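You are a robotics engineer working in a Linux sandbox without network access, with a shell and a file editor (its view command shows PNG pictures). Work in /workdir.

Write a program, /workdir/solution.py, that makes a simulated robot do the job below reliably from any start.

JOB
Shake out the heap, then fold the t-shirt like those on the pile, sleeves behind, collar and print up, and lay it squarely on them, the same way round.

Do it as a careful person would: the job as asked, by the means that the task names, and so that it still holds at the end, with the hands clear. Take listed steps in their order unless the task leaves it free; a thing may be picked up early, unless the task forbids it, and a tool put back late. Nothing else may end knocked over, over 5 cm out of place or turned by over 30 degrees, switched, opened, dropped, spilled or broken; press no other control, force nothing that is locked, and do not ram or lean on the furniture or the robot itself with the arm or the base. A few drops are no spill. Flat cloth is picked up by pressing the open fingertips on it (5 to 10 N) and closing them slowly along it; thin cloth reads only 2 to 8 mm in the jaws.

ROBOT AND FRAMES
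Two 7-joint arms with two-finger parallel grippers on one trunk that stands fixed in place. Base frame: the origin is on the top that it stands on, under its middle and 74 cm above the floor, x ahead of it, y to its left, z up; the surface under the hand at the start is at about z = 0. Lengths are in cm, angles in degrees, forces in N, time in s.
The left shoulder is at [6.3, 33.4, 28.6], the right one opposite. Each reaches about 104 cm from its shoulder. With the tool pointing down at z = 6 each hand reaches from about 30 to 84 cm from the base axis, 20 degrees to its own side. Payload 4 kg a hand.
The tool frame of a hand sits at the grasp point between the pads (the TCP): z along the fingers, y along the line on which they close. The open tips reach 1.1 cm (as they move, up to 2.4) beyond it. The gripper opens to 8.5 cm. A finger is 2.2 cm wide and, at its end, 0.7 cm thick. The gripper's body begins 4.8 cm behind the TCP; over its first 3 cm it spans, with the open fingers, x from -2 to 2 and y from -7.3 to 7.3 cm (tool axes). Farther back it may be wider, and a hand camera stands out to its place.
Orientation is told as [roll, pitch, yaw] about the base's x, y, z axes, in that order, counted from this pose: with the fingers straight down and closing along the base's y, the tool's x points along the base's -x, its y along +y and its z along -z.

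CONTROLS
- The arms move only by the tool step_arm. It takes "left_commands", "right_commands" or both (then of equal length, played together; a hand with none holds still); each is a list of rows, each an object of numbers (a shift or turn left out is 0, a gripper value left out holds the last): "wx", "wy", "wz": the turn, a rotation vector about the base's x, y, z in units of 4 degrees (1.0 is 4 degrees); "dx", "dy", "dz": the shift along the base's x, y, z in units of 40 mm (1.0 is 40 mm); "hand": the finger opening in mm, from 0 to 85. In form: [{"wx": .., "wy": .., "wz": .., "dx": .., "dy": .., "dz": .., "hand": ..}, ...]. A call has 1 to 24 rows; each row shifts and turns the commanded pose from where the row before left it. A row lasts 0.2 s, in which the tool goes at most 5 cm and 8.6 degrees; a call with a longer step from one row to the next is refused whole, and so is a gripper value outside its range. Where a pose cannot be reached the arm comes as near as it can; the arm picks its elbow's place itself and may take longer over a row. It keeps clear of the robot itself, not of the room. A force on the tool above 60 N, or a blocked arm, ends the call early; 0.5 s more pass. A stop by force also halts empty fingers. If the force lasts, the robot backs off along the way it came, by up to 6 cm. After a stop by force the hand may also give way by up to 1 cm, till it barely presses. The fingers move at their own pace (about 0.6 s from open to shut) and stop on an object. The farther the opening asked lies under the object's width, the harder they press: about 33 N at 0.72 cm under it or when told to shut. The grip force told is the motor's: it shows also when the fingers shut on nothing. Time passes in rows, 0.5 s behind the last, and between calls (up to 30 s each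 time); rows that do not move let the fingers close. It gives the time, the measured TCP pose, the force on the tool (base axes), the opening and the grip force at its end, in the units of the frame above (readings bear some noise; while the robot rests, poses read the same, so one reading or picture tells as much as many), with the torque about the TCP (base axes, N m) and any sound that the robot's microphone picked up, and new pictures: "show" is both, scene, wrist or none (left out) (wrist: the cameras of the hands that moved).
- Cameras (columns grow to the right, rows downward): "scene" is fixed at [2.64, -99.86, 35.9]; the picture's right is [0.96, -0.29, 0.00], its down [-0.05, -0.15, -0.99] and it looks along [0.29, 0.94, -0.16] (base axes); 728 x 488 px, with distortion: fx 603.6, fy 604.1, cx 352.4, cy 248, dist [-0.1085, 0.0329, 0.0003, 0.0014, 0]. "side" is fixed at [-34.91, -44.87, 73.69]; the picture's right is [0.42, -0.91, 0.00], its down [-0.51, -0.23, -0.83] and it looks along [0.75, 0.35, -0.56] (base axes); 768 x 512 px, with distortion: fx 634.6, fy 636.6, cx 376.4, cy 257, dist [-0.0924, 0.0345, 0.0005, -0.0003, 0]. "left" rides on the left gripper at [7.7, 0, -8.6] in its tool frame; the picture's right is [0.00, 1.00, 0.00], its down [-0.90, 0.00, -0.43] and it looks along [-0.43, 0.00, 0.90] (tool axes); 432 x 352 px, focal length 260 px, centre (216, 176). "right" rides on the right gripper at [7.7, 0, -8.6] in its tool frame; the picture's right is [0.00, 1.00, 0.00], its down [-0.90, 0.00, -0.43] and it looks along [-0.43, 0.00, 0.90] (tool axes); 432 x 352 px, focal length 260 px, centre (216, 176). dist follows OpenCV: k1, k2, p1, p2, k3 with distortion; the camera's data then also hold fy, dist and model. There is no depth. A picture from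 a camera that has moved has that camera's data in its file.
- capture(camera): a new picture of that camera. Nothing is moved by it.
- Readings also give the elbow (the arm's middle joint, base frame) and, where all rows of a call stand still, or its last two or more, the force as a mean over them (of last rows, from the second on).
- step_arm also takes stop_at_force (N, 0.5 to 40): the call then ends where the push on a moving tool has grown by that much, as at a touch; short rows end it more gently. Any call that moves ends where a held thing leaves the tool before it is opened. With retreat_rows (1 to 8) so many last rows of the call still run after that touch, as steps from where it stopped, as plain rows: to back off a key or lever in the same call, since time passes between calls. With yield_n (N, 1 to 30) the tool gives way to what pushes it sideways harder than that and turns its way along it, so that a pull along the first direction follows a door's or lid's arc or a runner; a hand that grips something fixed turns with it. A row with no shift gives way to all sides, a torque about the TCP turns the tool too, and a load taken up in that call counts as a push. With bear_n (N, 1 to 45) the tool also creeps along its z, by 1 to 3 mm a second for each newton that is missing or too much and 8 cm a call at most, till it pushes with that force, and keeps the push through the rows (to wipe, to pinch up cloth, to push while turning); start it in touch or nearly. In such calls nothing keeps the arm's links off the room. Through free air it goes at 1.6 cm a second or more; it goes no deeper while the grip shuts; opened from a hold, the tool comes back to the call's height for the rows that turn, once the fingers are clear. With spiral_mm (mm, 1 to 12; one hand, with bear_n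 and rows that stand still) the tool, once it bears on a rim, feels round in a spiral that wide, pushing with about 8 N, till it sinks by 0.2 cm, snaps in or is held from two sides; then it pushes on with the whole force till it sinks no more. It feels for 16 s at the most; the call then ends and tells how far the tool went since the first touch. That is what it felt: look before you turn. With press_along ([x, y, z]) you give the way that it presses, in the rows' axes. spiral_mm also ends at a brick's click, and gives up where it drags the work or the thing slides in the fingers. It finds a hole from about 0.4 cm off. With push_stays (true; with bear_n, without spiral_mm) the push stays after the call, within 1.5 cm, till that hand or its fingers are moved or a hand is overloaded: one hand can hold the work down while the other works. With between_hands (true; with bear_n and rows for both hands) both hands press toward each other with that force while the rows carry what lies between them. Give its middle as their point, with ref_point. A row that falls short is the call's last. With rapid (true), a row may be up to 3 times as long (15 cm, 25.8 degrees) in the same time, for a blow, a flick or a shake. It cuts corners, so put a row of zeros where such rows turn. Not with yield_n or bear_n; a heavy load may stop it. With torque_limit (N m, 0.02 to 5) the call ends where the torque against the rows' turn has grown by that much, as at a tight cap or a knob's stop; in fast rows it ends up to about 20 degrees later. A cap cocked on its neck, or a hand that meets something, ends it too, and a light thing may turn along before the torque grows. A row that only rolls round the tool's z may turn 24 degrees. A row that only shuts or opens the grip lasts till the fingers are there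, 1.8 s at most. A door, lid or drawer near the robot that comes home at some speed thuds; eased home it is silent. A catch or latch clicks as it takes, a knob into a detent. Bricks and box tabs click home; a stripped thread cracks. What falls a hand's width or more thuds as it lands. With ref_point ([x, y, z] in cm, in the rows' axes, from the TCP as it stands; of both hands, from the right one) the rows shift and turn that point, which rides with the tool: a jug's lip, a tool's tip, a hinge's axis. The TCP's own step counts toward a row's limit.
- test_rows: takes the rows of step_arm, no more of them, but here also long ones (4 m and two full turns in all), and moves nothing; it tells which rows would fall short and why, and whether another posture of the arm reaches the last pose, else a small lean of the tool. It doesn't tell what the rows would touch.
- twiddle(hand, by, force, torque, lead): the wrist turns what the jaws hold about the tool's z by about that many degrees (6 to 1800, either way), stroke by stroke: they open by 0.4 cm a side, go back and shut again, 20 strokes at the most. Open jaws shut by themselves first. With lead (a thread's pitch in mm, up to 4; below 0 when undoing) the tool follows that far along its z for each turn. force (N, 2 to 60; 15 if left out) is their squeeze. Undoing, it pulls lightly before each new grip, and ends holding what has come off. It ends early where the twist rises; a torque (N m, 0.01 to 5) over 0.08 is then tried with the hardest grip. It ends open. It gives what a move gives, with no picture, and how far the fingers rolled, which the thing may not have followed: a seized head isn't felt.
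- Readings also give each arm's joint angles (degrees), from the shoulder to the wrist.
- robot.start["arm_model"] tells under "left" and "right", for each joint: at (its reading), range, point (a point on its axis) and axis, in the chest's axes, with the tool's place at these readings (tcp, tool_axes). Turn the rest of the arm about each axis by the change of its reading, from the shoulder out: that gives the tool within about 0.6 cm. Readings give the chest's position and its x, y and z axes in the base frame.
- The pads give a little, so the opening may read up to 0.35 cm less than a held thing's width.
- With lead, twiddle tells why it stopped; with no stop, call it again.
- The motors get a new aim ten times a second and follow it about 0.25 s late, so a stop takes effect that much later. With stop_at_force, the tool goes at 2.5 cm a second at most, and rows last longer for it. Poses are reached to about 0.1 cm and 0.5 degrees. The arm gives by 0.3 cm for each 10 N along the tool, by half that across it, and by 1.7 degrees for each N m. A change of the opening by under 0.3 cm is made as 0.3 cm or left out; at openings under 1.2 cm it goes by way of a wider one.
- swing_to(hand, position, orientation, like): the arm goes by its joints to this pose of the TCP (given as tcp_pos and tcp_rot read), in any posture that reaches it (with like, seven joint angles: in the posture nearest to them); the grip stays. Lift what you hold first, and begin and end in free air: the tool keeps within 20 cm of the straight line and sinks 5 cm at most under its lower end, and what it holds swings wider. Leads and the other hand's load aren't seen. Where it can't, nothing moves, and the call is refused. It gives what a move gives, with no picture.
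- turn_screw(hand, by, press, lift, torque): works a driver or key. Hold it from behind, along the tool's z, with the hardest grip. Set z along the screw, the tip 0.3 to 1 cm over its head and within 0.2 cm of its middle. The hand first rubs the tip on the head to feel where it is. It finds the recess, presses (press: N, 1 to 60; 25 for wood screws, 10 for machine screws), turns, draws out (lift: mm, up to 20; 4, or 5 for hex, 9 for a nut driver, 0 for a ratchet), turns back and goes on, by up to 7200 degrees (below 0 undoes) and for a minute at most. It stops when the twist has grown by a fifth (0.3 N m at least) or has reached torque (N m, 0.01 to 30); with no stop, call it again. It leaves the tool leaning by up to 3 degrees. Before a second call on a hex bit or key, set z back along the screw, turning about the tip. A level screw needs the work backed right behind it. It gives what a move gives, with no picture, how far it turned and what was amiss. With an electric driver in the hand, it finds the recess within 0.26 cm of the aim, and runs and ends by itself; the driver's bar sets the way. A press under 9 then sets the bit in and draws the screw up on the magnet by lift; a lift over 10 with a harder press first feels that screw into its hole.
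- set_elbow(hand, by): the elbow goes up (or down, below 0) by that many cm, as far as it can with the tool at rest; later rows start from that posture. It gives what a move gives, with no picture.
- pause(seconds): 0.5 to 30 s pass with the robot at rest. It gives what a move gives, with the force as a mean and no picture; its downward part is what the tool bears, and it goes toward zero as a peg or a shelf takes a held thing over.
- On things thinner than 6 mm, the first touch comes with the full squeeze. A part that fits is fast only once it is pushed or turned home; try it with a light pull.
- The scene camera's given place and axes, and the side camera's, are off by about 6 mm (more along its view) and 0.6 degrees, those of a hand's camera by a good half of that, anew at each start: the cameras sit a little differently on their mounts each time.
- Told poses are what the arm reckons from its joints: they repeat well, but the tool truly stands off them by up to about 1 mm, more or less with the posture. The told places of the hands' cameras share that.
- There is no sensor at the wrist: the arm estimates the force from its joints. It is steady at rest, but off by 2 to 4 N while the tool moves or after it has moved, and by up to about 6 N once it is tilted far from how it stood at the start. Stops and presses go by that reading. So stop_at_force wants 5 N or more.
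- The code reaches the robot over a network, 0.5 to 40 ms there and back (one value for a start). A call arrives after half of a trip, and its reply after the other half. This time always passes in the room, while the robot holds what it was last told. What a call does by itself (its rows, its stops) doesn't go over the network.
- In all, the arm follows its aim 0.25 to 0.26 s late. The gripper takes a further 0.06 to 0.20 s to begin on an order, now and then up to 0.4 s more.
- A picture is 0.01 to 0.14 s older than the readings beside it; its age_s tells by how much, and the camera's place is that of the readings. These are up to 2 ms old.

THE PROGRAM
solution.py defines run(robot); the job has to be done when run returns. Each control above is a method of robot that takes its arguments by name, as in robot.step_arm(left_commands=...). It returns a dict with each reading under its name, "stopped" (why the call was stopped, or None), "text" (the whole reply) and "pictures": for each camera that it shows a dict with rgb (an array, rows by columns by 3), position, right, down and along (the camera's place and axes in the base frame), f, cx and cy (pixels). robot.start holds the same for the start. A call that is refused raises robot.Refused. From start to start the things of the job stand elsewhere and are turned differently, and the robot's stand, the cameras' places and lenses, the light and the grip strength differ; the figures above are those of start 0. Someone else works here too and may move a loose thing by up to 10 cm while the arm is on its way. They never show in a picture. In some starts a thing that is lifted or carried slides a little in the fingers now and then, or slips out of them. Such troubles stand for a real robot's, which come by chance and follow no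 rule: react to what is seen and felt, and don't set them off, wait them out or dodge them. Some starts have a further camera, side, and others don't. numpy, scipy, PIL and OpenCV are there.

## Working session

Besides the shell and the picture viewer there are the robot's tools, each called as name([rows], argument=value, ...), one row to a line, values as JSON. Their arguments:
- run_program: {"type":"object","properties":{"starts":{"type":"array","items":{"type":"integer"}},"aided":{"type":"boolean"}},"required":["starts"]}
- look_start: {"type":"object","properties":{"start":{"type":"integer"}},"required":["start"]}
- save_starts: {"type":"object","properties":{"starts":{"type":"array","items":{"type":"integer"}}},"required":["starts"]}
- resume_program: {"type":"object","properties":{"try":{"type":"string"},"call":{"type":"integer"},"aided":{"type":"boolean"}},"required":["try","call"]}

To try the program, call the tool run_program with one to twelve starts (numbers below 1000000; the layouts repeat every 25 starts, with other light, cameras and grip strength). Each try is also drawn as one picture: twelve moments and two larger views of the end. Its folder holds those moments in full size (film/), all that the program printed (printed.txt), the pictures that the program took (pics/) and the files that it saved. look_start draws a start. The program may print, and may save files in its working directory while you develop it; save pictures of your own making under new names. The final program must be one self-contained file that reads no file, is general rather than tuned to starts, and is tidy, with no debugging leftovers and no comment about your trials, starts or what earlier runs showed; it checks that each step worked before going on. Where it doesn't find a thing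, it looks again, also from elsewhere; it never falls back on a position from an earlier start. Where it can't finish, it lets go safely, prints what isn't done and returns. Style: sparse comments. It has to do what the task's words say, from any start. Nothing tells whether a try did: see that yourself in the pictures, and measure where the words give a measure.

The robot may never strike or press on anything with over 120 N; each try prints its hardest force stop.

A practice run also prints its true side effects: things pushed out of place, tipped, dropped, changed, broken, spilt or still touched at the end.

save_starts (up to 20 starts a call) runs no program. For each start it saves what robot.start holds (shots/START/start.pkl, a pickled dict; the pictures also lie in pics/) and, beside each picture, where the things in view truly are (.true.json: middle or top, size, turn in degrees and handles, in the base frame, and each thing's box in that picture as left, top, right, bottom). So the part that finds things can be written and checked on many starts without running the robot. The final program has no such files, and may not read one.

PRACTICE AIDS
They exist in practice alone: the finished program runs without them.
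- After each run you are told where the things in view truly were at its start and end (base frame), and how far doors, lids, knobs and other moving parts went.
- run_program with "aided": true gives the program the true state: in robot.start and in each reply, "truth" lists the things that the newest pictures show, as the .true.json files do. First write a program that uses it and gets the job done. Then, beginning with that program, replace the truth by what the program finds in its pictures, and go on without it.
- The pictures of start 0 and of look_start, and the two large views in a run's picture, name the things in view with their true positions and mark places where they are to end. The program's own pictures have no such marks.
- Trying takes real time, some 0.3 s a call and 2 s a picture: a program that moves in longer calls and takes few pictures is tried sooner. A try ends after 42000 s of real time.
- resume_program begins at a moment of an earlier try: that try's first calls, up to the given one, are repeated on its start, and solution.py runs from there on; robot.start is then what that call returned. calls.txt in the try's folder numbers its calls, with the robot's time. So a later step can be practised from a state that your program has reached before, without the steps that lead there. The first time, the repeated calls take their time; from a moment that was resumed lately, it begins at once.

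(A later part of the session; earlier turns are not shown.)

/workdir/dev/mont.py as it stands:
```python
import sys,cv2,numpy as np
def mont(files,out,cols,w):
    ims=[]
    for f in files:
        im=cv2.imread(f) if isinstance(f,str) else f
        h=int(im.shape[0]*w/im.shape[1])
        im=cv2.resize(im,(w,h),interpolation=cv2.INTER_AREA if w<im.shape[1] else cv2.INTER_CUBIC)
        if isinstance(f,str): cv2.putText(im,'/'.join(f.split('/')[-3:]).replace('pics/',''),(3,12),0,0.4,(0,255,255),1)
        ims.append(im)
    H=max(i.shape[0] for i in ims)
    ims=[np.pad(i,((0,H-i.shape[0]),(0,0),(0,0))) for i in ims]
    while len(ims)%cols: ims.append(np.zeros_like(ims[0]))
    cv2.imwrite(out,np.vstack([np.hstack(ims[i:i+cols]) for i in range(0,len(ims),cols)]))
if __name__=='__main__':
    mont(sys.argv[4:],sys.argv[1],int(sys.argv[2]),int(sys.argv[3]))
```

```bash
cd /workdir; cat > dev/layouts.py <<'E'
import json,glob,pickle,numpy as np
for i in list(range(27))+[50]:
    th={}
    for f in glob.glob(f'shots/{i}/pics/*.true.json'):
        for t in json.load(open(f))['things']:
            th[(t['name'],t['centre'][2])]=t
    s=pickle.load(open(f'shots/{i}/start.pkl','rb'))
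    o=f'{i:2d} '
    for k,t in sorted(th.items()):
        if 'rump' in k[0]:
            d=np.array(t['neck'])-t['centre']
            o+=f"| heap {t['centre']} a{np.degrees(np.arctan2(d[1],d[0])):.0f} top {t['top_z']} open {t['lies_open']}"
        else: o+=f"| {k[0][:5]} {t['centre']} {t['yaw']} "
    print(o, list(s['pictures']), s['left_tcp_pos'],s['right_tcp_pos'])
E
python3 dev/layouts.py
cat > dev/ortho.py <<'E'
import numpy as np,cv2,pickle,sys
def project(p,P):
    d=P-np.array(p['position'])
    z=d@np.array(p['along']); zz=np.where(z>1e-3,z,1e-3)
    x=d@np.array(p['right'])/zz; y=d@np.array(p['down'])/zz
    r2=x*x+y*y
    if 'dist' in p:
        k1,k2,p1,p2,k3=p['dist']
        g=1+k1*r2+k2*r2**2+k3*r2**3
        x,y=x*g+2*p1*x*y+p2*(r2+2*x*x),y*g+p1*(r2+2*y*y)+2*p2*x*y
    u=p['cx']+p['f']*x; v=p['cy']+p.get('fy',p['f'])*y
    bad=(z<1)|(r2>1.5)
    return np.where(bad,-10,u),np.where(bad,-10,v)
def ortho(p,z=0,x0=-40,x1=90,y0=-95,y1=75,s=3):
    X,Y=np.meshgrid(np.arange(x1,x0,-1/s),np.arange(y1,y0,-1/s),indexing='ij')
    P=np.stack([X,Y,np.full_like(X,z)],-1)
    u,v=project(p,P)
    return cv2.remap(np.ascontiguousarray(p['rgb']),u.astype('f4'),v.astype('f4'),cv2.INTER_LINEAR)
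if __name__=='__main__':
    from mont import mont
    ims=[]
    for i in map(int,sys.argv[2:]):
        s=pickle.load(open(f'shots/{i}/start.pkl','rb'))
        acc=None
        for c in ['scene','side','left','right']:
            if c not in s['pictures']: continue
            o=ortho(s['pictures'][c]).astype(float)
            m=(o.sum(-1)>0)[...,None]*1.0
            if acc is None: acc=o*m;w=m
            else: acc=acc+o*m;w=w+m
        im=(acc/np.maximum(w,1)).astype('u1')[...,::-1].copy()
        for x in range(-40,91,20): cv2.line(im,(0,(90-x)*3),(999,(90-x)*3),(0,0,255) if x==0 else (90,90,90),1)
        for y in range(-80,76,20): cv2.line(im,((75-y)*3,0),((75-y)*3,999),(0,0,255) if y==0 else (90,90,90),1)
        cv2.putText(im,str(i),(5,20),0,0.7,(0,255,255),2)
        ims.append(im)
    mont(ims,sys.argv[1],4,500)
E
python3 dev/ortho.py dev/a.png 0 1 2 3 4 5 6 7 8 9 10 11;python3 dev/ortho.py dev/b.png 12 13 14 15 16 17 18 19 20 21 22 23 24
```

```text
 0 | folde [15.7, -56.9, 3.6] -79.0 | heap [24.1, -11.3, 3.2] a-15 top 11.1 open 0.21 ['scene', 'right', 'left', 'side'] [45.95, -1.02, 37.22] [41.61, -46.9, 36.86]
 1 | folde [28.1, -40.7, 1.5] -53.0 | folde [28.1, -40.4, 3.6] -51.0 | heap [1.0, -16.6, 3.2] a39 top 11.1 open 0.2| shirt [27.7, -40.3, 0.3] -52.0  ['scene', 'right', 'left', 'side'] [45.92, -2.06, 37.23] [36.66, -50.92, 32.57]
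 2 | heap [13.8, 12.1, 3.2] a-71 top 11.1 open 0.21 ['scene', 'right', 'left', 'side'] [41.58, 52.66, 33.37] [37.25, 5.26, 30.92]
 3 | heap [16.1, 8.4, 3.2] a-66 top 11.1 open 0.2 ['scene', 'right', 'left', 'side'] [44.88, 48.86, 37.26] [37.55, 1.44, 32.95]
 4 | folde [38.5, -41.5, 1.5] -66.0 | folde [39.0, -41.7, 3.6] -63.0 | heap [12.9, -11.1, 3.2] a48 top 11.1 open 0.2| shirt [38.6, -41.6, 0.3] -64.0  ['scene', 'right', 'left', 'side'] [45.14, -8.35, 30.27] [39.84, -48.46, 37.15]
 5 | folde [17.3, -56.1, 1.5] -80.0 | folde [17.4, -57.1, 3.6] -77.0 | heap [16.9, -5.3, 3.2] a-9 top 11.1 open 0.21| shirt [17.0, -56.8, 0.3] -79.0  ['scene', 'right', 'left', 'side'] [45.95, -1.48, 37.23] [41.15, -47.26, 26.62]
 6 | folde [15.9, -56.2, 1.5] -106.0 | folde [16.1, -56.3, 3.6] -103.0 | heap [17.0, -13.3, 3.2] a-17 top 11.1 open 0.21 ['scene', 'right', 'left', 'side'] [45.94, -1.73, 37.24] [50.79, -54.79, 29.3]
 7 | folde [35.6, -40.4, 1.5] -69.0 | folde [36.2, -40.8, 3.6] -67.0 | heap [17.3, -19.1, 3.2] a6 top 11.1 open 0.21| shirt [35.9, -40.7, 0.3] -68.0  ['scene', 'right', 'left', 'side'] [45.92, -2.2, 37.24] [43.18, -45.42, 36.45]
 8 | heap [17.0, 12.9, 3.2] a-60 top 11.1 open 0.2 ['scene', 'right', 'left', 'side'] [39.03, 49.08, 30.16] [37.22, 5.16, 32.65]
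 9 | heap [17.0, 12.8, 3.2] a-52 top 11.1 open 0.21 ['scene', 'right', 'left', 'side'] [47.22, 55.88, 26.35] [37.49, 3.52, 28.96]
10 | folde [26.0, -40.9, 1.5] -40.0 | folde [26.5, -41.4, 3.6] -37.0 | heap [2.1, -14.9, 3.2] a19 top 11.1 open 0.21| shirt [26.1, -41.5, 0.3] -39.0  ['scene', 'right', 'left', 'side'] [54.35, -0.9, 29.11] [47.16, -58.63, 28.83]
11 | folde [14.3, -54.8, 3.6] -73.0 | heap [26.0, -4.4, 3.2] a-30 top 11.1 open 0.21 ['scene', 'right', 'left', 'side'] [45.82, 3.13, 37.18] [42.4, -46.17, 35.09]
12 | heap [12.7, 14.4, 3.2] a-39 top 11.1 open 0.2 ['scene', 'right', 'left', 'side'] [40.36, 50.95, 27.92] [37.46, 3.0, 27.37]
13 | folde [36.6, -38.8, 1.5] -46.0 | folde [37.0, -39.0, 3.6] -43.0 | heap [13.9, -9.2, 3.2] a35 top 11.1 open 0.21| shirt [36.6, -39.0, 0.3] -45.0  ['scene', 'right', 'left', 'side'] [45.63, -5.65, 37.21] [41.0, -48.15, 32.31]
14 | folde [13.1, -56.4, 3.6] -76.0 | heap [26.1, -9.4, 3.2] a-24 top 11.1 open 0.21 ['scene', 'right', 'left', 'side'] [46.01, 0.14, 37.23] [38.08, -38.75, 34.25]
15 | folde [38.4, -49.3, 1.5] -44.0 | folde [38.8, -49.6, 3.6] -42.0 | heap [6.2, -18.6, 3.2] a37 top 11.1 open 0.2| shirt [38.3, -49.6, 0.3] -43.0  ['scene', 'right', 'left', 'side'] [45.68, -5.22, 37.21] [38.31, -45.78, 33.19]
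16 | folde [37.9, -39.7, 1.5] -43.0 | folde [38.3, -40.2, 3.6] -40.0 | heap [16.1, -14.7, 3.2] a13 top 11.1 open 0.21| shirt [37.8, -40.2, 0.3] -41.0  ['scene', 'right', 'left', 'side'] [45.89, -2.98, 37.23] [33.34, -50.7, 37.07]
17 | folde [41.6, -54.7, 1.5] -72.0 | folde [42.3, -55.2, 3.6] -69.0 | heap [19.7, -21.1, 3.2] a22 top 11.1 open 0.21| shirt [42.0, -55.0, 0.3] -70.0  ['scene', 'right', 'left', 'side'] [45.17, -8.76, 28.7] [38.62, -47.3, 33.19]
18 | heap [22.3, 16.2, 3.2] a-55 top 11.1 open 0.21 ['scene', 'right', 'left', 'side'] [37.59, 53.57, 34.15] [37.64, 0.72, 26.78]
19 | heap [14.0, 6.4, 3.2] a-60 top 11.1 open 0.21 ['scene', 'right', 'left', 'side'] [37.95, 44.17, 32.06] [37.6, 1.43, 30.63]
20 | heap [14.2, 4.9, 3.2] a-53 top 11.1 open 0.2 ['scene', 'right', 'left', 'side'] [42.91, 63.09, 31.6] [37.3, 4.51, 24.15]
21 | heap [19.7, 14.4, 3.2] a-70 top 11.1 open 0.21 ['scene', 'right', 'left', 'side'] [44.32, 48.04, 35.53] [45.2, 8.33, 26.37]
22 | heap [14.9, 5.9, 3.2] a-63 top 11.1 open 0.21 ['scene', 'right', 'left', 'side'] [40.43, 47.93, 30.66] [37.62, 0.08, 29.33]
23 | folde [17.9, -55.9, 1.5] -103.0 | folde [18.1, -55.8, 3.6] -100.0 | heap [25.3, -8.7, 3.2] a-27 top 11.1 open 0.21| shirt [17.9, -55.4, 0.3] -101.0  ['scene', 'right', 'left', 'side'] [45.89, -2.71, 37.27] [40.47, -36.28, 33.3]
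24 | heap [13.0, 17.8, 3.2] a-82 top 11.1 open 0.21 ['scene', 'right', 'left', 'side'] [45.03, 53.04, 30.7] [37.12, 6.18, 29.01]
25 | folde [15.7, -56.0, 1.5] -82.0 | folde [15.8, -56.9, 3.6] -79.0 | heap [24.1, -11.3, 3.2] a-15 top 11.1 open 0.21| shirt [15.4, -56.6, 0.3] -80.0  ['scene', 'right', 'left', 'side'] [45.64, -5.01, 37.22] [39.49, -48.77, 36.04]
26 | folde [28.1, -40.7, 1.5] -53.0 | folde [28.1, -40.4, 3.6] -51.0 | heap [1.0, -16.6, 3.2] a39 top 11.1 open 0.2| shirt [27.7, -40.3, 0.3] -52.0  ['scene', 'right', 'left', 'side'] [45.62, -5.67, 37.15] [40.96, -53.52, 32.71]
50 | folde [15.7, -56.0, 1.5] -82.0 | folde [15.7, -56.9, 3.6] -79.0 | heap [24.1, -11.3, 3.2] a-15 top 11.1 open 0.21| shirt [15.4, -56.6, 0.3] -80.0  ['scene', 'right', 'left', 'side'] [45.92, 2.01, 37.23] [39.85, -51.63, 35.87]
```

View /workdir/dev/a.png

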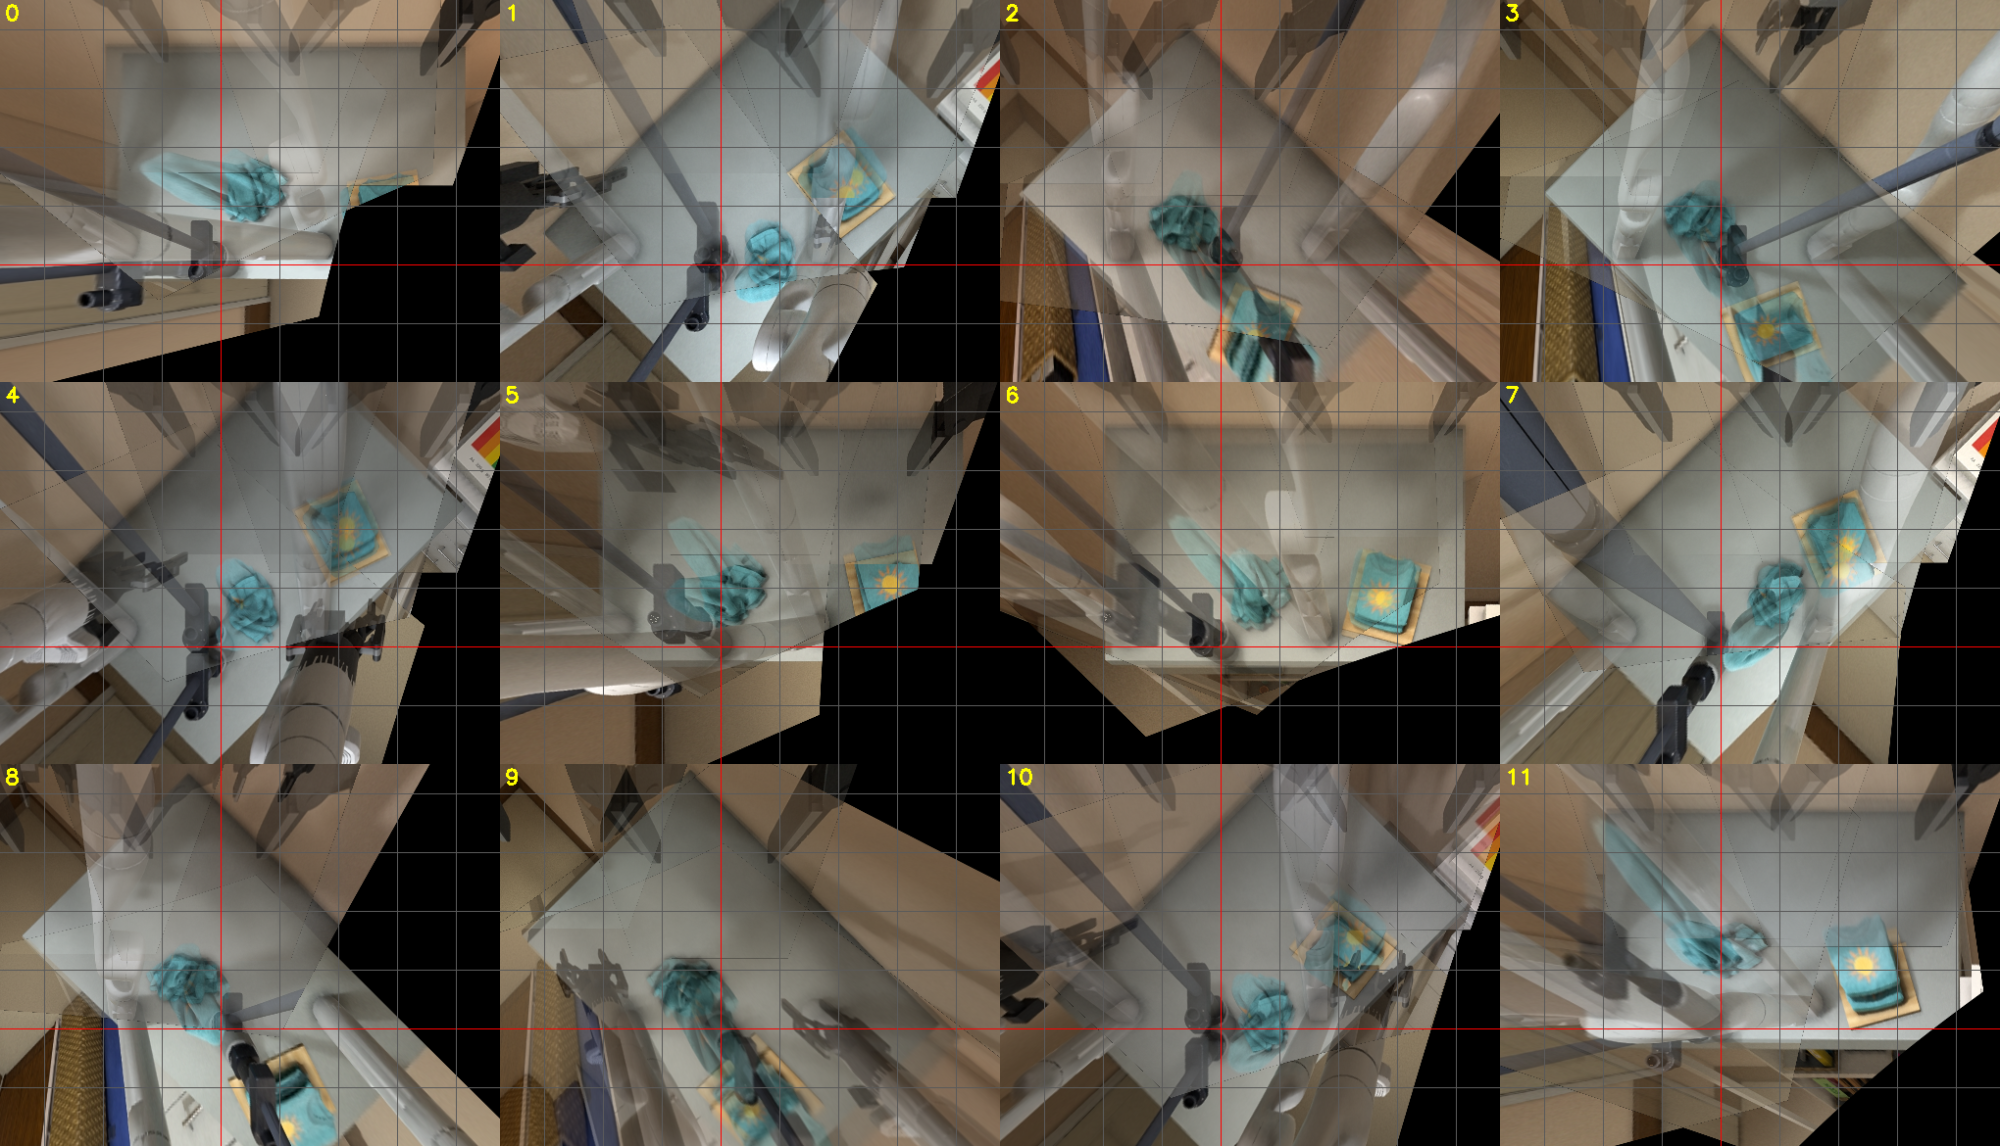

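View /workdir/dev/b.png

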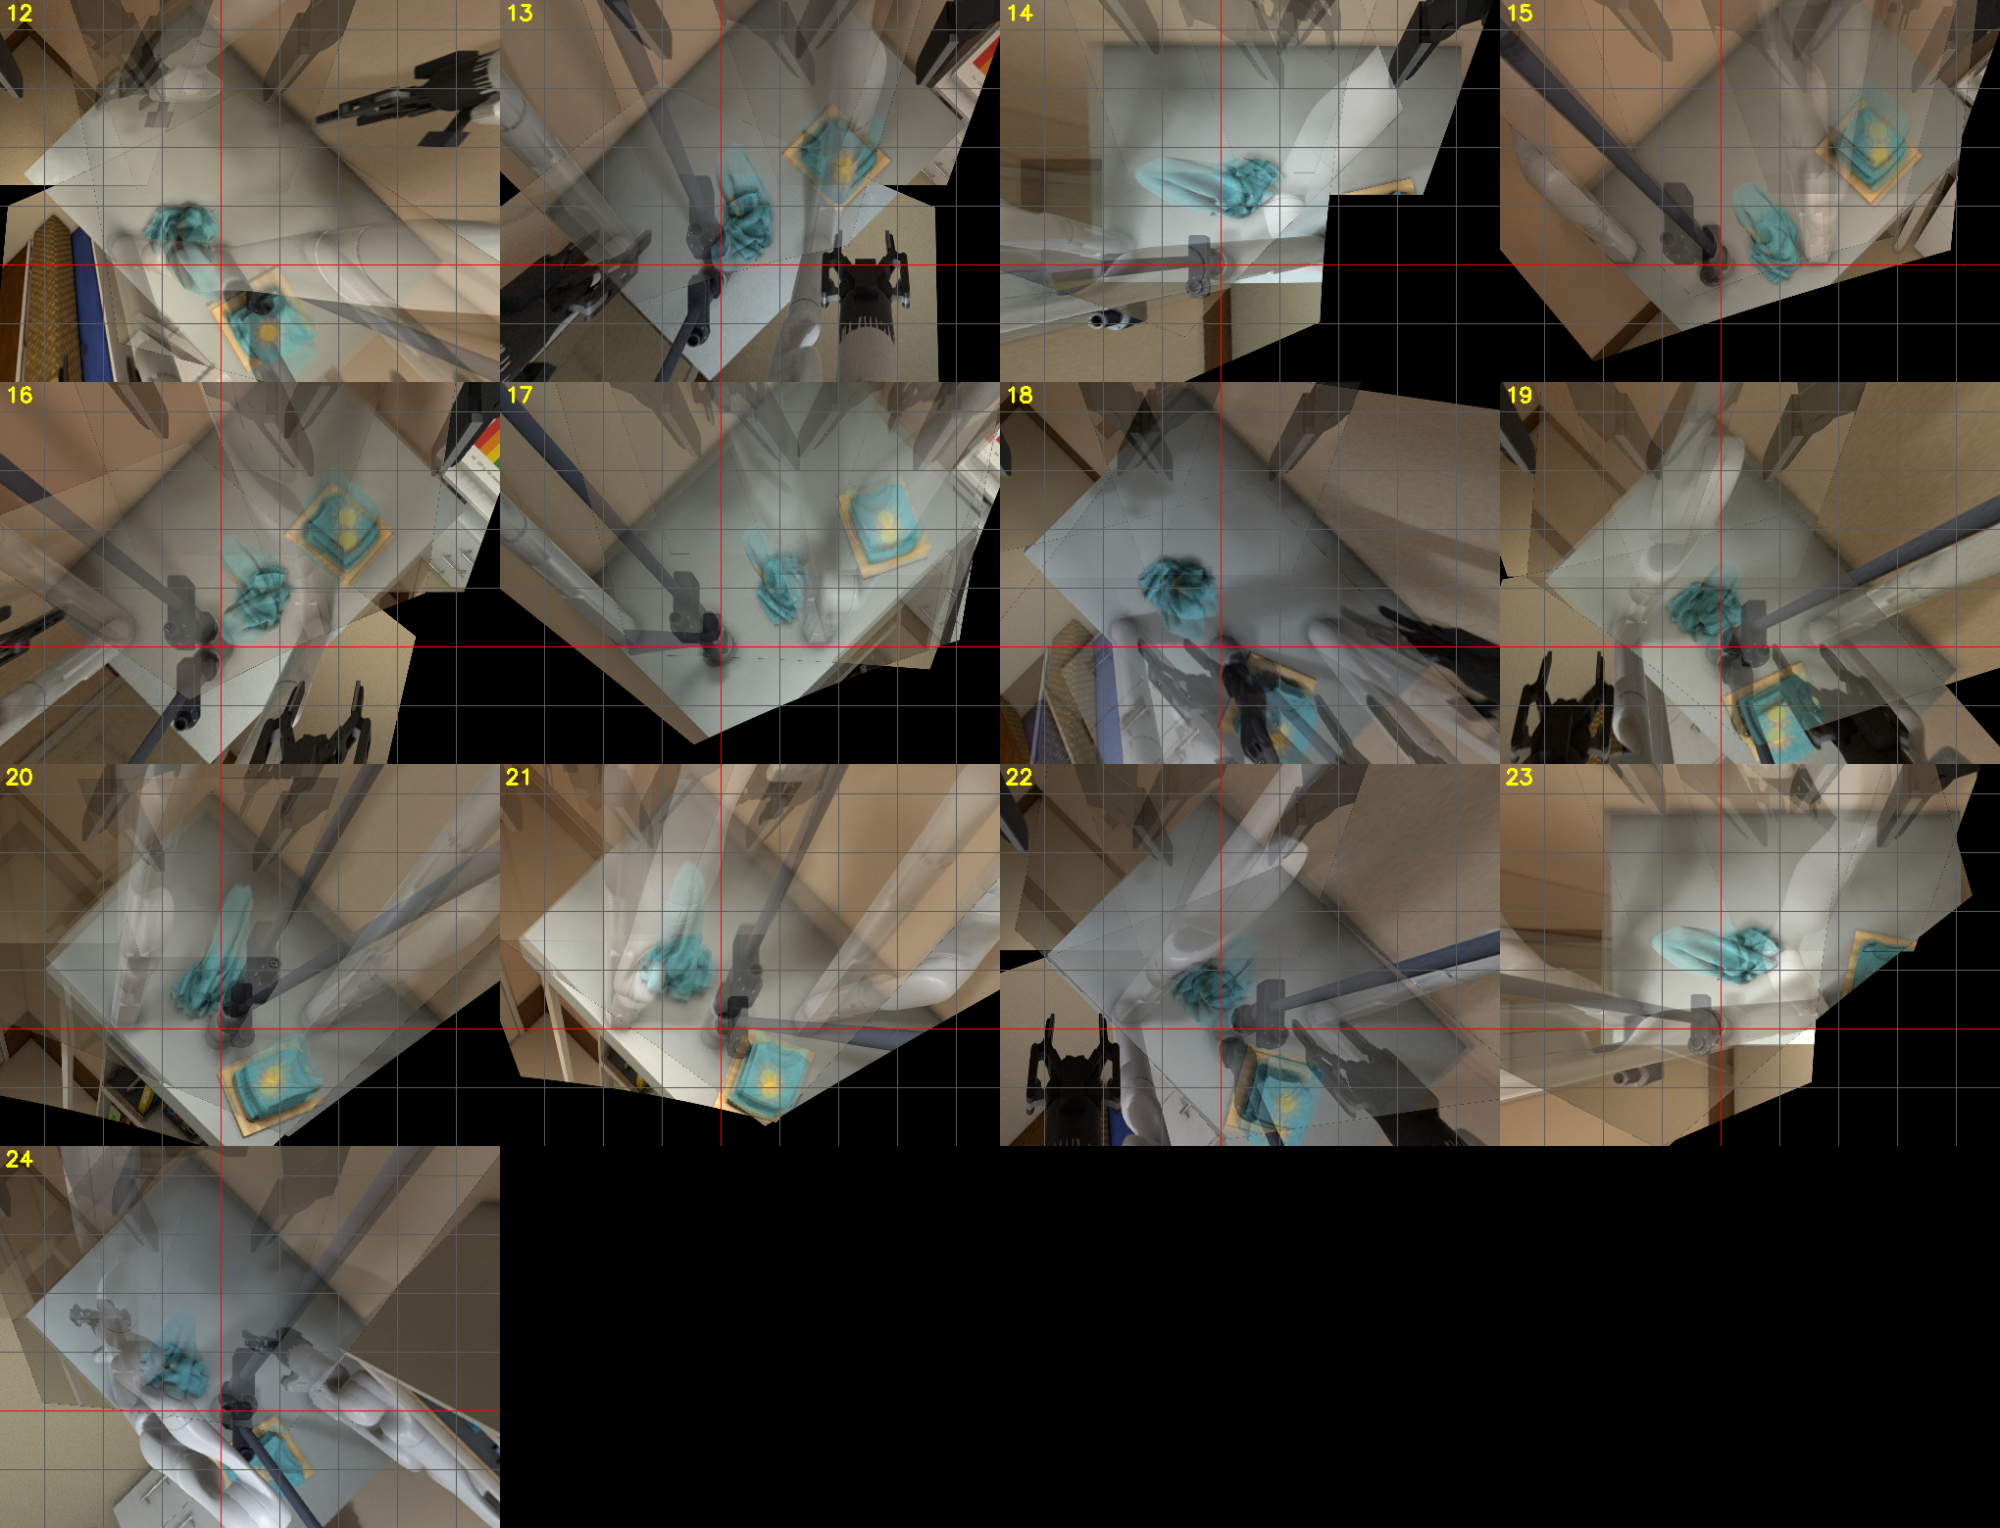

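View /workdir/shots/3/pics/000_side.png

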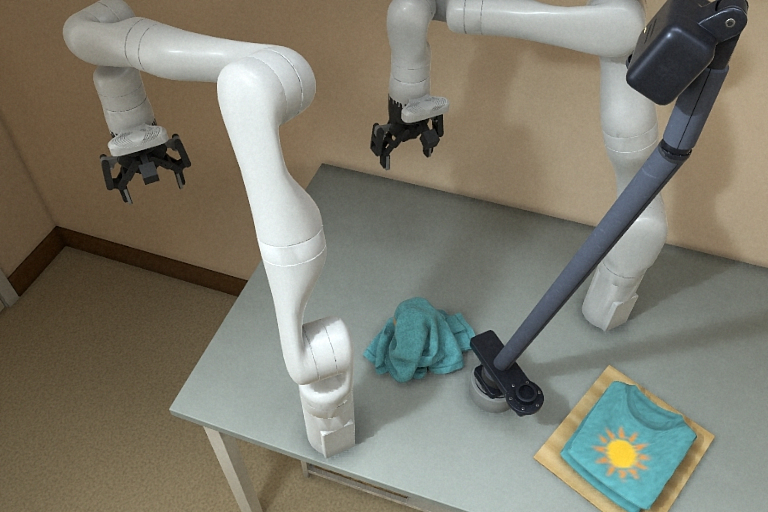

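```bash
cd /workdir; cat > dev/lib0.py <<'E'
import time, pickle, os, sys
import numpy as np, cv2
from scipy.spatial.transform import Rotation as Rot
R0=np.diag([-1.,1,-1])
def rpy(r=0,p=0,y=0): return Rot.from_euler('xyz',[r,p,y],degrees=True).as_matrix()@R0
class Bot:
    def __init__(s,robot):
        s.r=robot; s.st=robot.start; s.n=0; s.t0=time.time()
    def pos(s,h): return np.array(s.st[h+'_tcp_pos'],float)
    def rot(s,h): return rpy(*s.st[h+'_tcp_rot'])
    def log(s,tag=''):
        st=s.st
        print(f"[{time.time()-s.t0:.0f}s t={st['t']:.1f}] {tag} stop={st['stopped']}")
        for h in ('left','right'):
            print('    ',h,st[h+'_tcp_pos'],st[h+'_tcp_rot'],'F',st[h+'_force'],'w',st[h+'_width'],st[h+'_finger_force'],'q',st[h+'_joint angles'])
        if st.get('truth'): print('    ',[t for t in st['truth'] if 'rump' in t['name']] if isinstance(st['truth'],list) else st['truth'])
    def move(s,left=None,right=None,speed=4.5,turn=8,grip={},hold=0,tag='',**kw):
        goals={h:g for h,g in (('left',left),('right',right)) if g is not None}
        n=1;D={}
        for h,(p,R) in goals.items():
            d=np.zeros(3) if p is None else np.array(p,float)-s.pos(h)
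            w=np.zeros(3) if R is None else Rot.from_matrix(R@s.rot(h).T).as_rotvec(degrees=True)
            D[h]=d,w
            n=max(n,int(np.ceil(np.linalg.norm(d)/speed)),int(np.ceil(np.linalg.norm(w)/turn)))
        rows={}
        for h,(d,w) in D.items():
            r=dict(zip(('dx','dy','dz','wx','wy','wz'),map(float,np.r_[d,w]/n/4)))
            if h in grip: r['hand']=grip[h]
            rows[h]=[r]*n+[{}]*hold
        s.play(rows,tag,**kw)
    def play(s,rows,tag='',**kw):
        n=len(next(iter(rows.values())))
        for i in range(0,n,24):
            s.st=s.r.step_arm(**{h+'_commands':r[i:i+24] for h,r in rows.items()},**kw)
            s.log(tag)
            if s.st['stopped']: break
    def snap(s,*cams):
        out=[]
        for c in cams:
            t=time.time();r=s.r.capture(camera=c)
            p=r['pictures'][c]; s.n+=1
            pickle.dump((p,{k:v for k,v in r.items() if k!='pictures'}),open(f'snap{s.n:03d}_{c}.pkl','wb'))
            print('snap',s.n,c,f'{time.time()-t:.1f}s',r.get('truth'))
            out.append(p)
        return out
E
cat > dev/e1.py <<'E'
def run(robot):
    b=Bot(robot)
    print(os.getcwd(),os.listdir('.'),[m for m in dir(robot) if not m.startswith('_')])
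    print(robot.start.get('truth'))
    b.move(left=([25,-8,38],rpy(0,25.5,0)),right=([20,-60,38],rpy(0,25.5,-30)))
    print(b.st['text'])
    b.snap('left','right')
    b.move(left=([28,-11,22],rpy(0,25.5,0)))
    b.snap('left')
    b.move(left=([22,-11,22],rpy(0,0,0)))
    b.move(left=([22,-11,6],rpy(0,0,0)),speed=3)
    b.snap('left')
    b.play({'left':[{'hand':0}]})
    b.move(left=([35,-5,60],rpy(0,0,0)))
    b.snap('scene','side')
E
cat dev/lib0.py dev/e1.py > solution.py
```

```text
(no output)
```

run_program(starts=[0], aided=true)

```text
start 0: the program ran to its end; ended at 15 s after 12 calls; force stops 0; side effects: sun tee is still touched; picture: runs/004_start0/film.png
truly, at the start (base frame, cm): rumpled teal t-shirt middle [24.1, -11.3, 3.2], its own corners (two of the hem, then the upper outer ends) [[16.2, -11.8, 0.1], [23.4, -10.9, 0.1], [29.1, -21.1, 0.1], [18.5, -3.6, 0.1]], the middle of its top edge [32.5, -13.5, 0.5], 21% lying open; folded teal t-shirt middle [15.7, -56.9, 3.6], turned -79.0 degrees
truly, at the end (base frame, cm): rumpled teal t-shirt middle [32.8, -5.9, 41.3], its own corners (two of the hem, then the upper outer ends) [[28.8, -8.6, 35.2], [30.8, -5.8, 40.5], [39.3, -4.7, 27.9], [24.5, -6.8, 29.2]], the middle of its top edge [34.9, -3.7, 32.2], 12% lying open; folded teal t-shirt middle [15.7, -56.9, 3.6], turned -79.0 degrees; folded teal t-shirt middle [15.7, -56.0, 1.5], turned -82.0 degrees; shirt board middle [15.4, -56.6, 0.3], turned -80.0 degrees
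7, -1.4, -0.8] w 8.51 0.1 q [-8.5, 23.0, 67.2, 82.4, -2.7, 106.3, -133.0]
     [{'name': 'rumpled teal t-shirt', 'centre': [23.9, -10.8, 2.9], 'corners': [[28.6, -22.7, 1.2], [34.3, -14.5, 0.2], [16.9, -1.2, 0.3], [13.8, -6.1, 0.2]], 'top_z': 10.9, 'own_corners': [[15.8, -11.2, 0.1], [23.3, -11.0, 0.1], [28.6, -21.0, 0.1], [18.6, -3.4, 0.1]], 'lies_open': 0.2, 'neck': [32.7, -13.3, 0.5]}]
[101s t=14.7]  stop=None
     left [32.54, -6.1, 49.69] [-0.3, -0.4, 0.2] F [-0.9, 0.2, -1.2] w 0.76 6.0 q [54.0, 27.3, -4.6, 35.0, 2.6, 117.3, 122.9]
     right [20.03, -59.93, 38.04] [-0.1, 25.5, -30.0] F [0.5, -1.6, -0.9] w 8.51 0.0 q [-8.5, 23.0, 67.2, 82.4, -2.7, 106.3, -133.0]
     [{'name': 'rumpled teal t-shirt', 'centre': [32.8, -5.9, 41.3], 'corners': [[37.4, -10.4, 48.4], [43.0, -3.1, 35.5], [28.4, 0.8, 32.4], [23.4, -11.3, 37.4]], 'top_z': 54.4, 'own_corners': [[28.8, -8.6, 35.2], [30.8, -5.8, 40.5], [39.3, -4.7, 27.9], [24.6, -6.8, 29.2]], 'lies_open': 0.12, 'neck': [34.9, -3.7, 32.2]}]
snap 5 scene 0.6s [{'name': 'rumpled teal t-shirt', 'centre': [32.8, -5.9, 41.3], 'corners': [[37.4, -10.4, 48.4], [43.0, -3.1, 35.5], [28.4, 0.8, 32.4], [23.4, -11.3, 37.4]], 'top_z': 54.4, 'own_corners': [[28.8, -8.6, 35.2], [30.8, -5.8, 40.5], [39.3, -4.7, 27.9], [24.6, -6.8, 29.2]], 'lies_open': 0.12, 'neck': [34.9, -3.7, 32.2]}, {'name': 'folded teal t-shirt', 'centre': [15.7, -56.9, 3.6], 'size': [18.9, 22.9, 2.1], 'yaw': -79.0, 'tilt': 0, 'foot_top_z': [2.6, 4.7]}, {'name': 'folded teal t-shirt', 'centre': [15.7, -56.0, 1.5], 'size': [18.9, 22.9, 2.1], 'yaw': -82.0, 'tilt': 0, 'foot_top_z': [0.3, 2.7]}, {'name': 'shirt board', 'centre': [15.4, -56.6, 0.3], 'size': [24.0, 28.0, 0.5], 'yaw': -80.0, 'tilt': 0, 'foot_top_z': [0.0, 0.5]}]
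snap 6 side 0.7s [{'name': 'rumpled teal t-shirt', 'centre': [32.8, -5.9, 41.3], 'corners': [[37.4, -10.4, 48.4], [43.0, -3.1, 35.5], [28.4, 0.8, 32.4], [23.3, -11.2, 37.4]], 'top_z': 54.4, 'own_corners': [[28.8, -8.6, 35.2], [30.8, -5.8, 40.5], [39.3, -4.7, 27.9], [24.5, -6.8, 29.2]], 'lies_open': 0.12, 'neck': [34.9, -3.7, 32.2]}, {'name': 'folded teal t-shirt', 'centre': [15.7, -56.9, 3.6], 'size': [18.9, 22.9, 2.1], 'yaw': -79.0, 'tilt': 0, 'foot_top_z': [2.6, 4.7]}, {'name': 'folded teal t-shirt', 'centre': [15.7, -56.0, 1.5], 'size': [18.9, 22.9, 2.1], 'yaw': -82.0, 'tilt': 0, 'foot_top_z': [0.3, 2.7]}, {'name': 'shirt board', 'centre': [15.4, -56.6, 0.3], 'size': [24.0, 28.0, 0.5], 'yaw': -80.0, 'tilt': 0, 'foot_top_z': [0.0, 0.5]}]
```

```bash
cd /workdir; ls . runs/004_start0 runs/004_start0/pics; cut -c1-260 runs/004_start0/printed.txt | head -70; cat runs/004_start0/calls.txt
```

```text
.:
dev
pics
runs
shots
solution.py
start0

runs/004_start0:
calls.txt
film
film.png
pics
printed.txt
snap001_left.pkl
snap002_right.pkl
snap003_left.pkl
snap004_left.pkl
snap005_scene.pkl
snap006_side.pkl
solution.py

runs/004_start0/pics:
000_left.json
000_left.png
000_right.json
000_right.png
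000_scene.json
000_scene.png
000_side.json
000_side.png
002_left.json
002_left.png
003_right.json
003_right.png
005_left.json
005_left.png
009_left.json
009_left.png
013_scene.json
013_scene.png
014_side.json
014_side.png
/workdir/runs/004_start0 ['.link', 'solution.py', 'printed.txt', 'pics'] ['Refused', 'start']
[{'name': 'rumpled teal t-shirt', 'centre': [24.1, -11.3, 3.2], 'corners': [[29.0, -23.0, 0.8], [34.1, -15.6, 0.2], [16.9, -1.4, 0.3], [13.9, -6.3, 0.4]], 'top_z': 11.1, 'own_corners': [[16.2, -11.8, 0.1], [23.4, -10.9, 0.1], [29.1, -21.1, 0.1], [18.5, -3.6, 0
[1s t=1.8]  stop=None
     left [25.0, -7.91, 37.98] [0.1, 25.4, 0.2] F [2.0, -1.8, -2.3] w 8.51 0.1 q [41.4, 30.9, -20.2, 58.7, -12.0, 104.7, 118.0]
     right [19.98, -60.01, 38.0] [0.4, 25.6, -29.9] F [0.8, -1.7, -1.2] w 8.51 0.2 q [-9.2, 23.2, 67.0, 82.2, -2.9, 106.5, -132.5]
     [{'name': 'rumpled teal t-shirt', 'centre': [24.1, -11.3, 3.2], 'corners': [[29.0, -23.0, 0.8], [34.1, -15.6, 0.2], [16.9, -1.4, 0.3], [13.9, -6.3, 0.4]], 'top_z': 11.1, 'own_corners': [[16.2, -11.8, 0.1], [23.4, -10.9, 0.1], [29.1, -21.1, 0.1], [18.5, -3
t: 1.8
left_tcp_pos: [25.0, -7.91, 37.98]
left_tcp_rot: [0.1, 25.4, 0.2]
left_force: [2.0, -1.8, -2.3]
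left_moment: [0.11, 0.38, 0.02]
left_width: 8.51
left_finger_force: 0.1
left_joint angles: [41.4, 30.9, -20.2, 58.7, -12.0, 104.7, 118.0]
left_elbow: [22.51, 19.2, 64.78]
right_tcp_pos: [19.98, -60.01, 38.0]
right_tcp_rot: [0.4, 25.6, -29.9]
right_force: [0.8, -1.7, -1.2]
right_moment: [0.4, 0.15, -0.28]
right_width: 8.51
right_finger_force: 0.2
right_joint angles: [-9.2, 23.2, 67.0, 82.2, -2.9, 106.5, -132.5]
right_elbow: [22.71, -36.58, 67.0]
left joints allow a turn about the tool's z of: [100.0, -310.0]
right joints allow a turn about the tool's z of: [80.0, -330.0]
chest position: [0.0, -0.0, 28.57]
chest axes: [[1.0, -0.0001, 0.0], [0.0001, 1.0, 0.0], [0.0, 0.0, 1.0]]
snap 1 left 0.3s [{'name': 'rumpled teal t-shirt', 'centre': [24.1, -11.3, 3.2], 'corners': [[29.0, -23.0, 0.8], [34.1, -15.6, 0.2], [16.9, -1.4, 0.3], [13.9, -6.3, 0.4]], 'top_z': 11.1, 'own_corners': [[16.2, -11.8, 0.1], [23.4, -10.9, 0.1], [29.1, -21.1, 0.1
snap 2 right 0.3s [{'name': 'rumpled teal t-shirt', 'centre': [24.1, -11.3, 3.2], 'corners': [[29.0, -23.0, 0.8], [34.1, -15.6, 0.2], [16.9, -1.4, 0.3], [13.9, -6.3, 0.4]], 'top_z': 11.1, 'own_corners': [[16.2, -11.8, 0.1], [23.4, -10.9, 0.1], [29.1, -21.1, 0.
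[3s t=3.1]  stop=None
     left [28.01, -11.01, 21.99] [0.1, 25.7, 0.1] F [-0.2, -1.3, -0.8] w 8.51 0.1 q [42.1, 41.4, -17.5, 70.0, -9.8, 84.5, 125.2]
     right [20.03, -59.93, 38.04] [-0.1, 25.5, -30.0] F [0.6, -1.5, -1.0] w 8.51 0.1 q [-8.5, 23.0, 67.2, 82.4, -2.7, 106.3, -133.0]
     [{'name': 'rumpled teal t-shirt', 'centre': [24.1, -11.3, 3.2], 'corners': [[29.0, -23.0, 0.8], [34.1, -15.6, 0.2], [16.9, -1.4, 0.3], [13.9, -6.3, 0.4]], 'top_z': 11.1, 'own_corners': [[16.2, -11.8, 0.1], [23.4, -10.9, 0.1], [29.1, -21.1, 0.1], [18.5, -3
snap 3 left 0.3s [{'name': 'rumpled teal t-shirt', 'centre': [24.1, -11.3, 3.2], 'corners': [[29.0, -23.0, 0.8], [34.1, -15.6, 0.2], [16.9, -1.4, 0.3], [13.9, -6.3, 0.4]], 'top_z': 11.1, 'own_corners': [[16.2, -11.8, 0.1], [23.4, -10.9, 0.1], [29.1, -21.1, 0.1
[4s t=4.4]  stop=None
     left [22.07, -11.01, 22.09] [-0.2, -0.1, -0.1] F [0.0, -0.2, -0.9] w 8.51 0.0 q [61.1, 26.6, -13.0, 89.1, 6.5, 64.8, 104.5]
     right [20.03, -59.93, 38.03] [-0.1, 25.6, -30.0] F [0.5, -1.5, -0.9] w 8.51 0.0 q [-8.5, 23.0, 67.2, 82.4, -2.7, 106.3, -133.0]
     [{'name': 'rumpled teal t-shirt', 'centre': [24.1, -11.3, 3.2], 'corners': [[29.0, -23.0, 0.8], [34.1, -15.6, 0.2], [16.9, -1.4, 0.3], [13.9, -6.3, 0.4]], 'top_z': 11.1, 'own_corners': [[16.2, -11.8, 0.1], [23.4, -10.9, 0.1], [29.1, -21.1, 0.1], [18.5, -3
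[10s t=6.3]  stop=None
     left [21.93, -11.0, 5.96] [-0.1, 0.0, -0.2] F [0.2, -0.8, 1.1] w 8.51 0.0 q [63.1, 40.1, -10.3, 100.6, 10.3, 40.1, 101.2]
     right [20.03, -59.93, 38.04] [-0.1, 25.5, -30.0] F [0.7, -1.5, -0.7] w 8.51 0.0 q [-8.5, 23.0, 67.2, 82.4, -2.7, 106.3, -133.0]
     [{'name': 'rumpled teal t-shirt', 'centre': [24.0, -11.3, 3.1], 'corners': [[29.0, -23.0, 0.8], [34.1, -15.6, 0.2], [16.9, -1.4, 0.3], [13.9, -6.3, 0.4]], 'top_z': 10.4, 'own_corners': [[16.2, -11.8, 0.1], [23.4, -10.9, 0.1], [29.1, -21.1, 0.1], [18.5, -3
snap 4 left 0.6s [{'name': 'rumpled teal t-shirt', 'centre': [24.0, -11.3, 3.1], 'corners': [[29.0, -23.0, 0.8], [34.1, -15.6, 0.2], [16.9, -1.4, 0.3], [13.9, -6.3, 0.4]], 'top_z': 10.4, 'own_corners': [[16.2, -11.8, 0.1], [23.4, -10.9, 0.1], [29.1, -21.1, 0.1
[70s t=11.8]  stop=None
     left [21.93, -11.02, 5.97] [-0.2, 0.0, -0.2] F [0.2, -0.9, 1.1] w 0.79 6.3 q [63.1, 40.1, -10.4, 100.7, 10.3, 40.0, 101.3]
     right [20.03, -59.93, 38.04] [-0.1, 25.5, -30.0] F [0.7, -1.4, -0.8] w 8.51 0.1 q [-8.5, 23.0, 67.2, 82.4, -2.7, 106.3, -133.0]
     [{'name': 'rumpled teal t-shirt', 'centre': [23.9, -10.8, 2.9], 'corners': [[28.6, -22.7, 1.2], [34.3, -14.5, 0.2], [16.9, -1.2, 0.3], [13.8, -6.1, 0.2]], 'top_z': 10.9, 'own_corners': [[15.8, -11.2, 0.1], [23.3, -11.0, 0.1], [28.6, -21.0, 0.1], [18.6, -3
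[101s t=14.7]  stop=None
     left [32.54, -6.1, 49.69] [-0.3, -0.4, 0.2] F [-0.9, 0.2, -1.2] w 0.76 6.0 q [54.0, 27.3, -4.6, 35.0, 2.6, 117.3, 122.9]
     right [20.03, -59.93, 38.04] [-0.1, 25.5, -30.0] F [0.5, -1.6, -0.9] w 8.51 0.0 q [-8.5, 23.0, 67.2, 82.4, -2.7, 106.3, -133.0]
     [{'name': 'rumpled teal t-shirt', 'centre': [32.8, -5.9, 41.3], 'corners': [[37.4, -10.4, 48.4], [43.0, -3.1, 35.5], [28.4, 0.8, 32.4], [23.4, -11.3, 37.4]], 'top_z': 54.4, 'own_corners': [[28.8, -8.6, 35.2], [30.8, -5.8, 40.5], [39.3, -4.7, 27.9], [24.6,
snap 5 scene 0.6s [{'name': 'rumpled teal t-shirt', 'centre': [32.8, -5.9, 41.3], 'corners': [[37.4, -10.4, 48.4], [43.0, -3.1, 35.5], [28.4, 0.8, 32.4], [23.4, -11.3, 37.4]], 'top_z': 54.4, 'own_corners': [[28.8, -8.6, 35.2], [30.8, -5.8, 40.5], [39.3, -4.7, 
snap 6 side 0.7s [{'name': 'rumpled teal t-shirt', 'centre': [32.8, -5.9, 41.3], 'corners': [[37.4, -10.4, 48.4], [43.0, -3.1, 35.5], [28.4, 0.8, 32.4], [23.3, -11.2, 37.4]], 'top_z': 54.4, 'own_corners': [[28.8, -8.6, 35.2], [30.8, -5.8, 40.5], [39.3, -4.7, 2
1 1.8 s step_arm
2 1.8 s capture
3 1.8 s capture
4 3.1 s step_arm
5 3.1 s capture
6 4.4 s step_arm
7 6.3 s step_arm
8 6.3 s capture
9 11.8 s step_arm
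10 14.7 s step_arm
11 14.7 s capture
12 14.7 s capture
```

View /workdir/runs/004_start0/film.png

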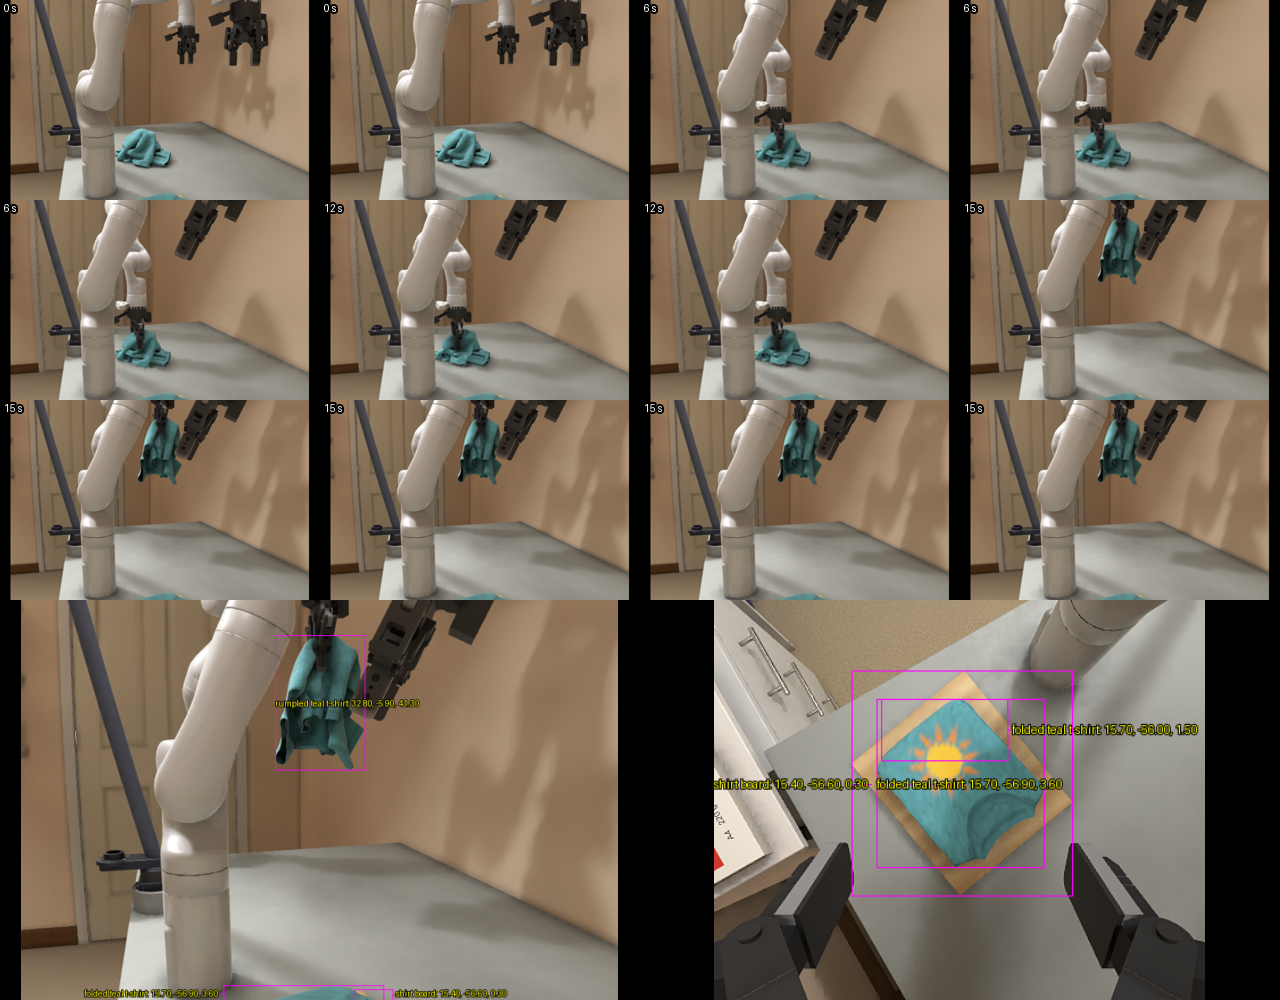

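```bash
cd /workdir; python3 dev/mont.py dev/a.png 2 760 runs/004_start0/pics/{002_left,005_left,009_left,013_scene}.png
```

```text
(no output)
```

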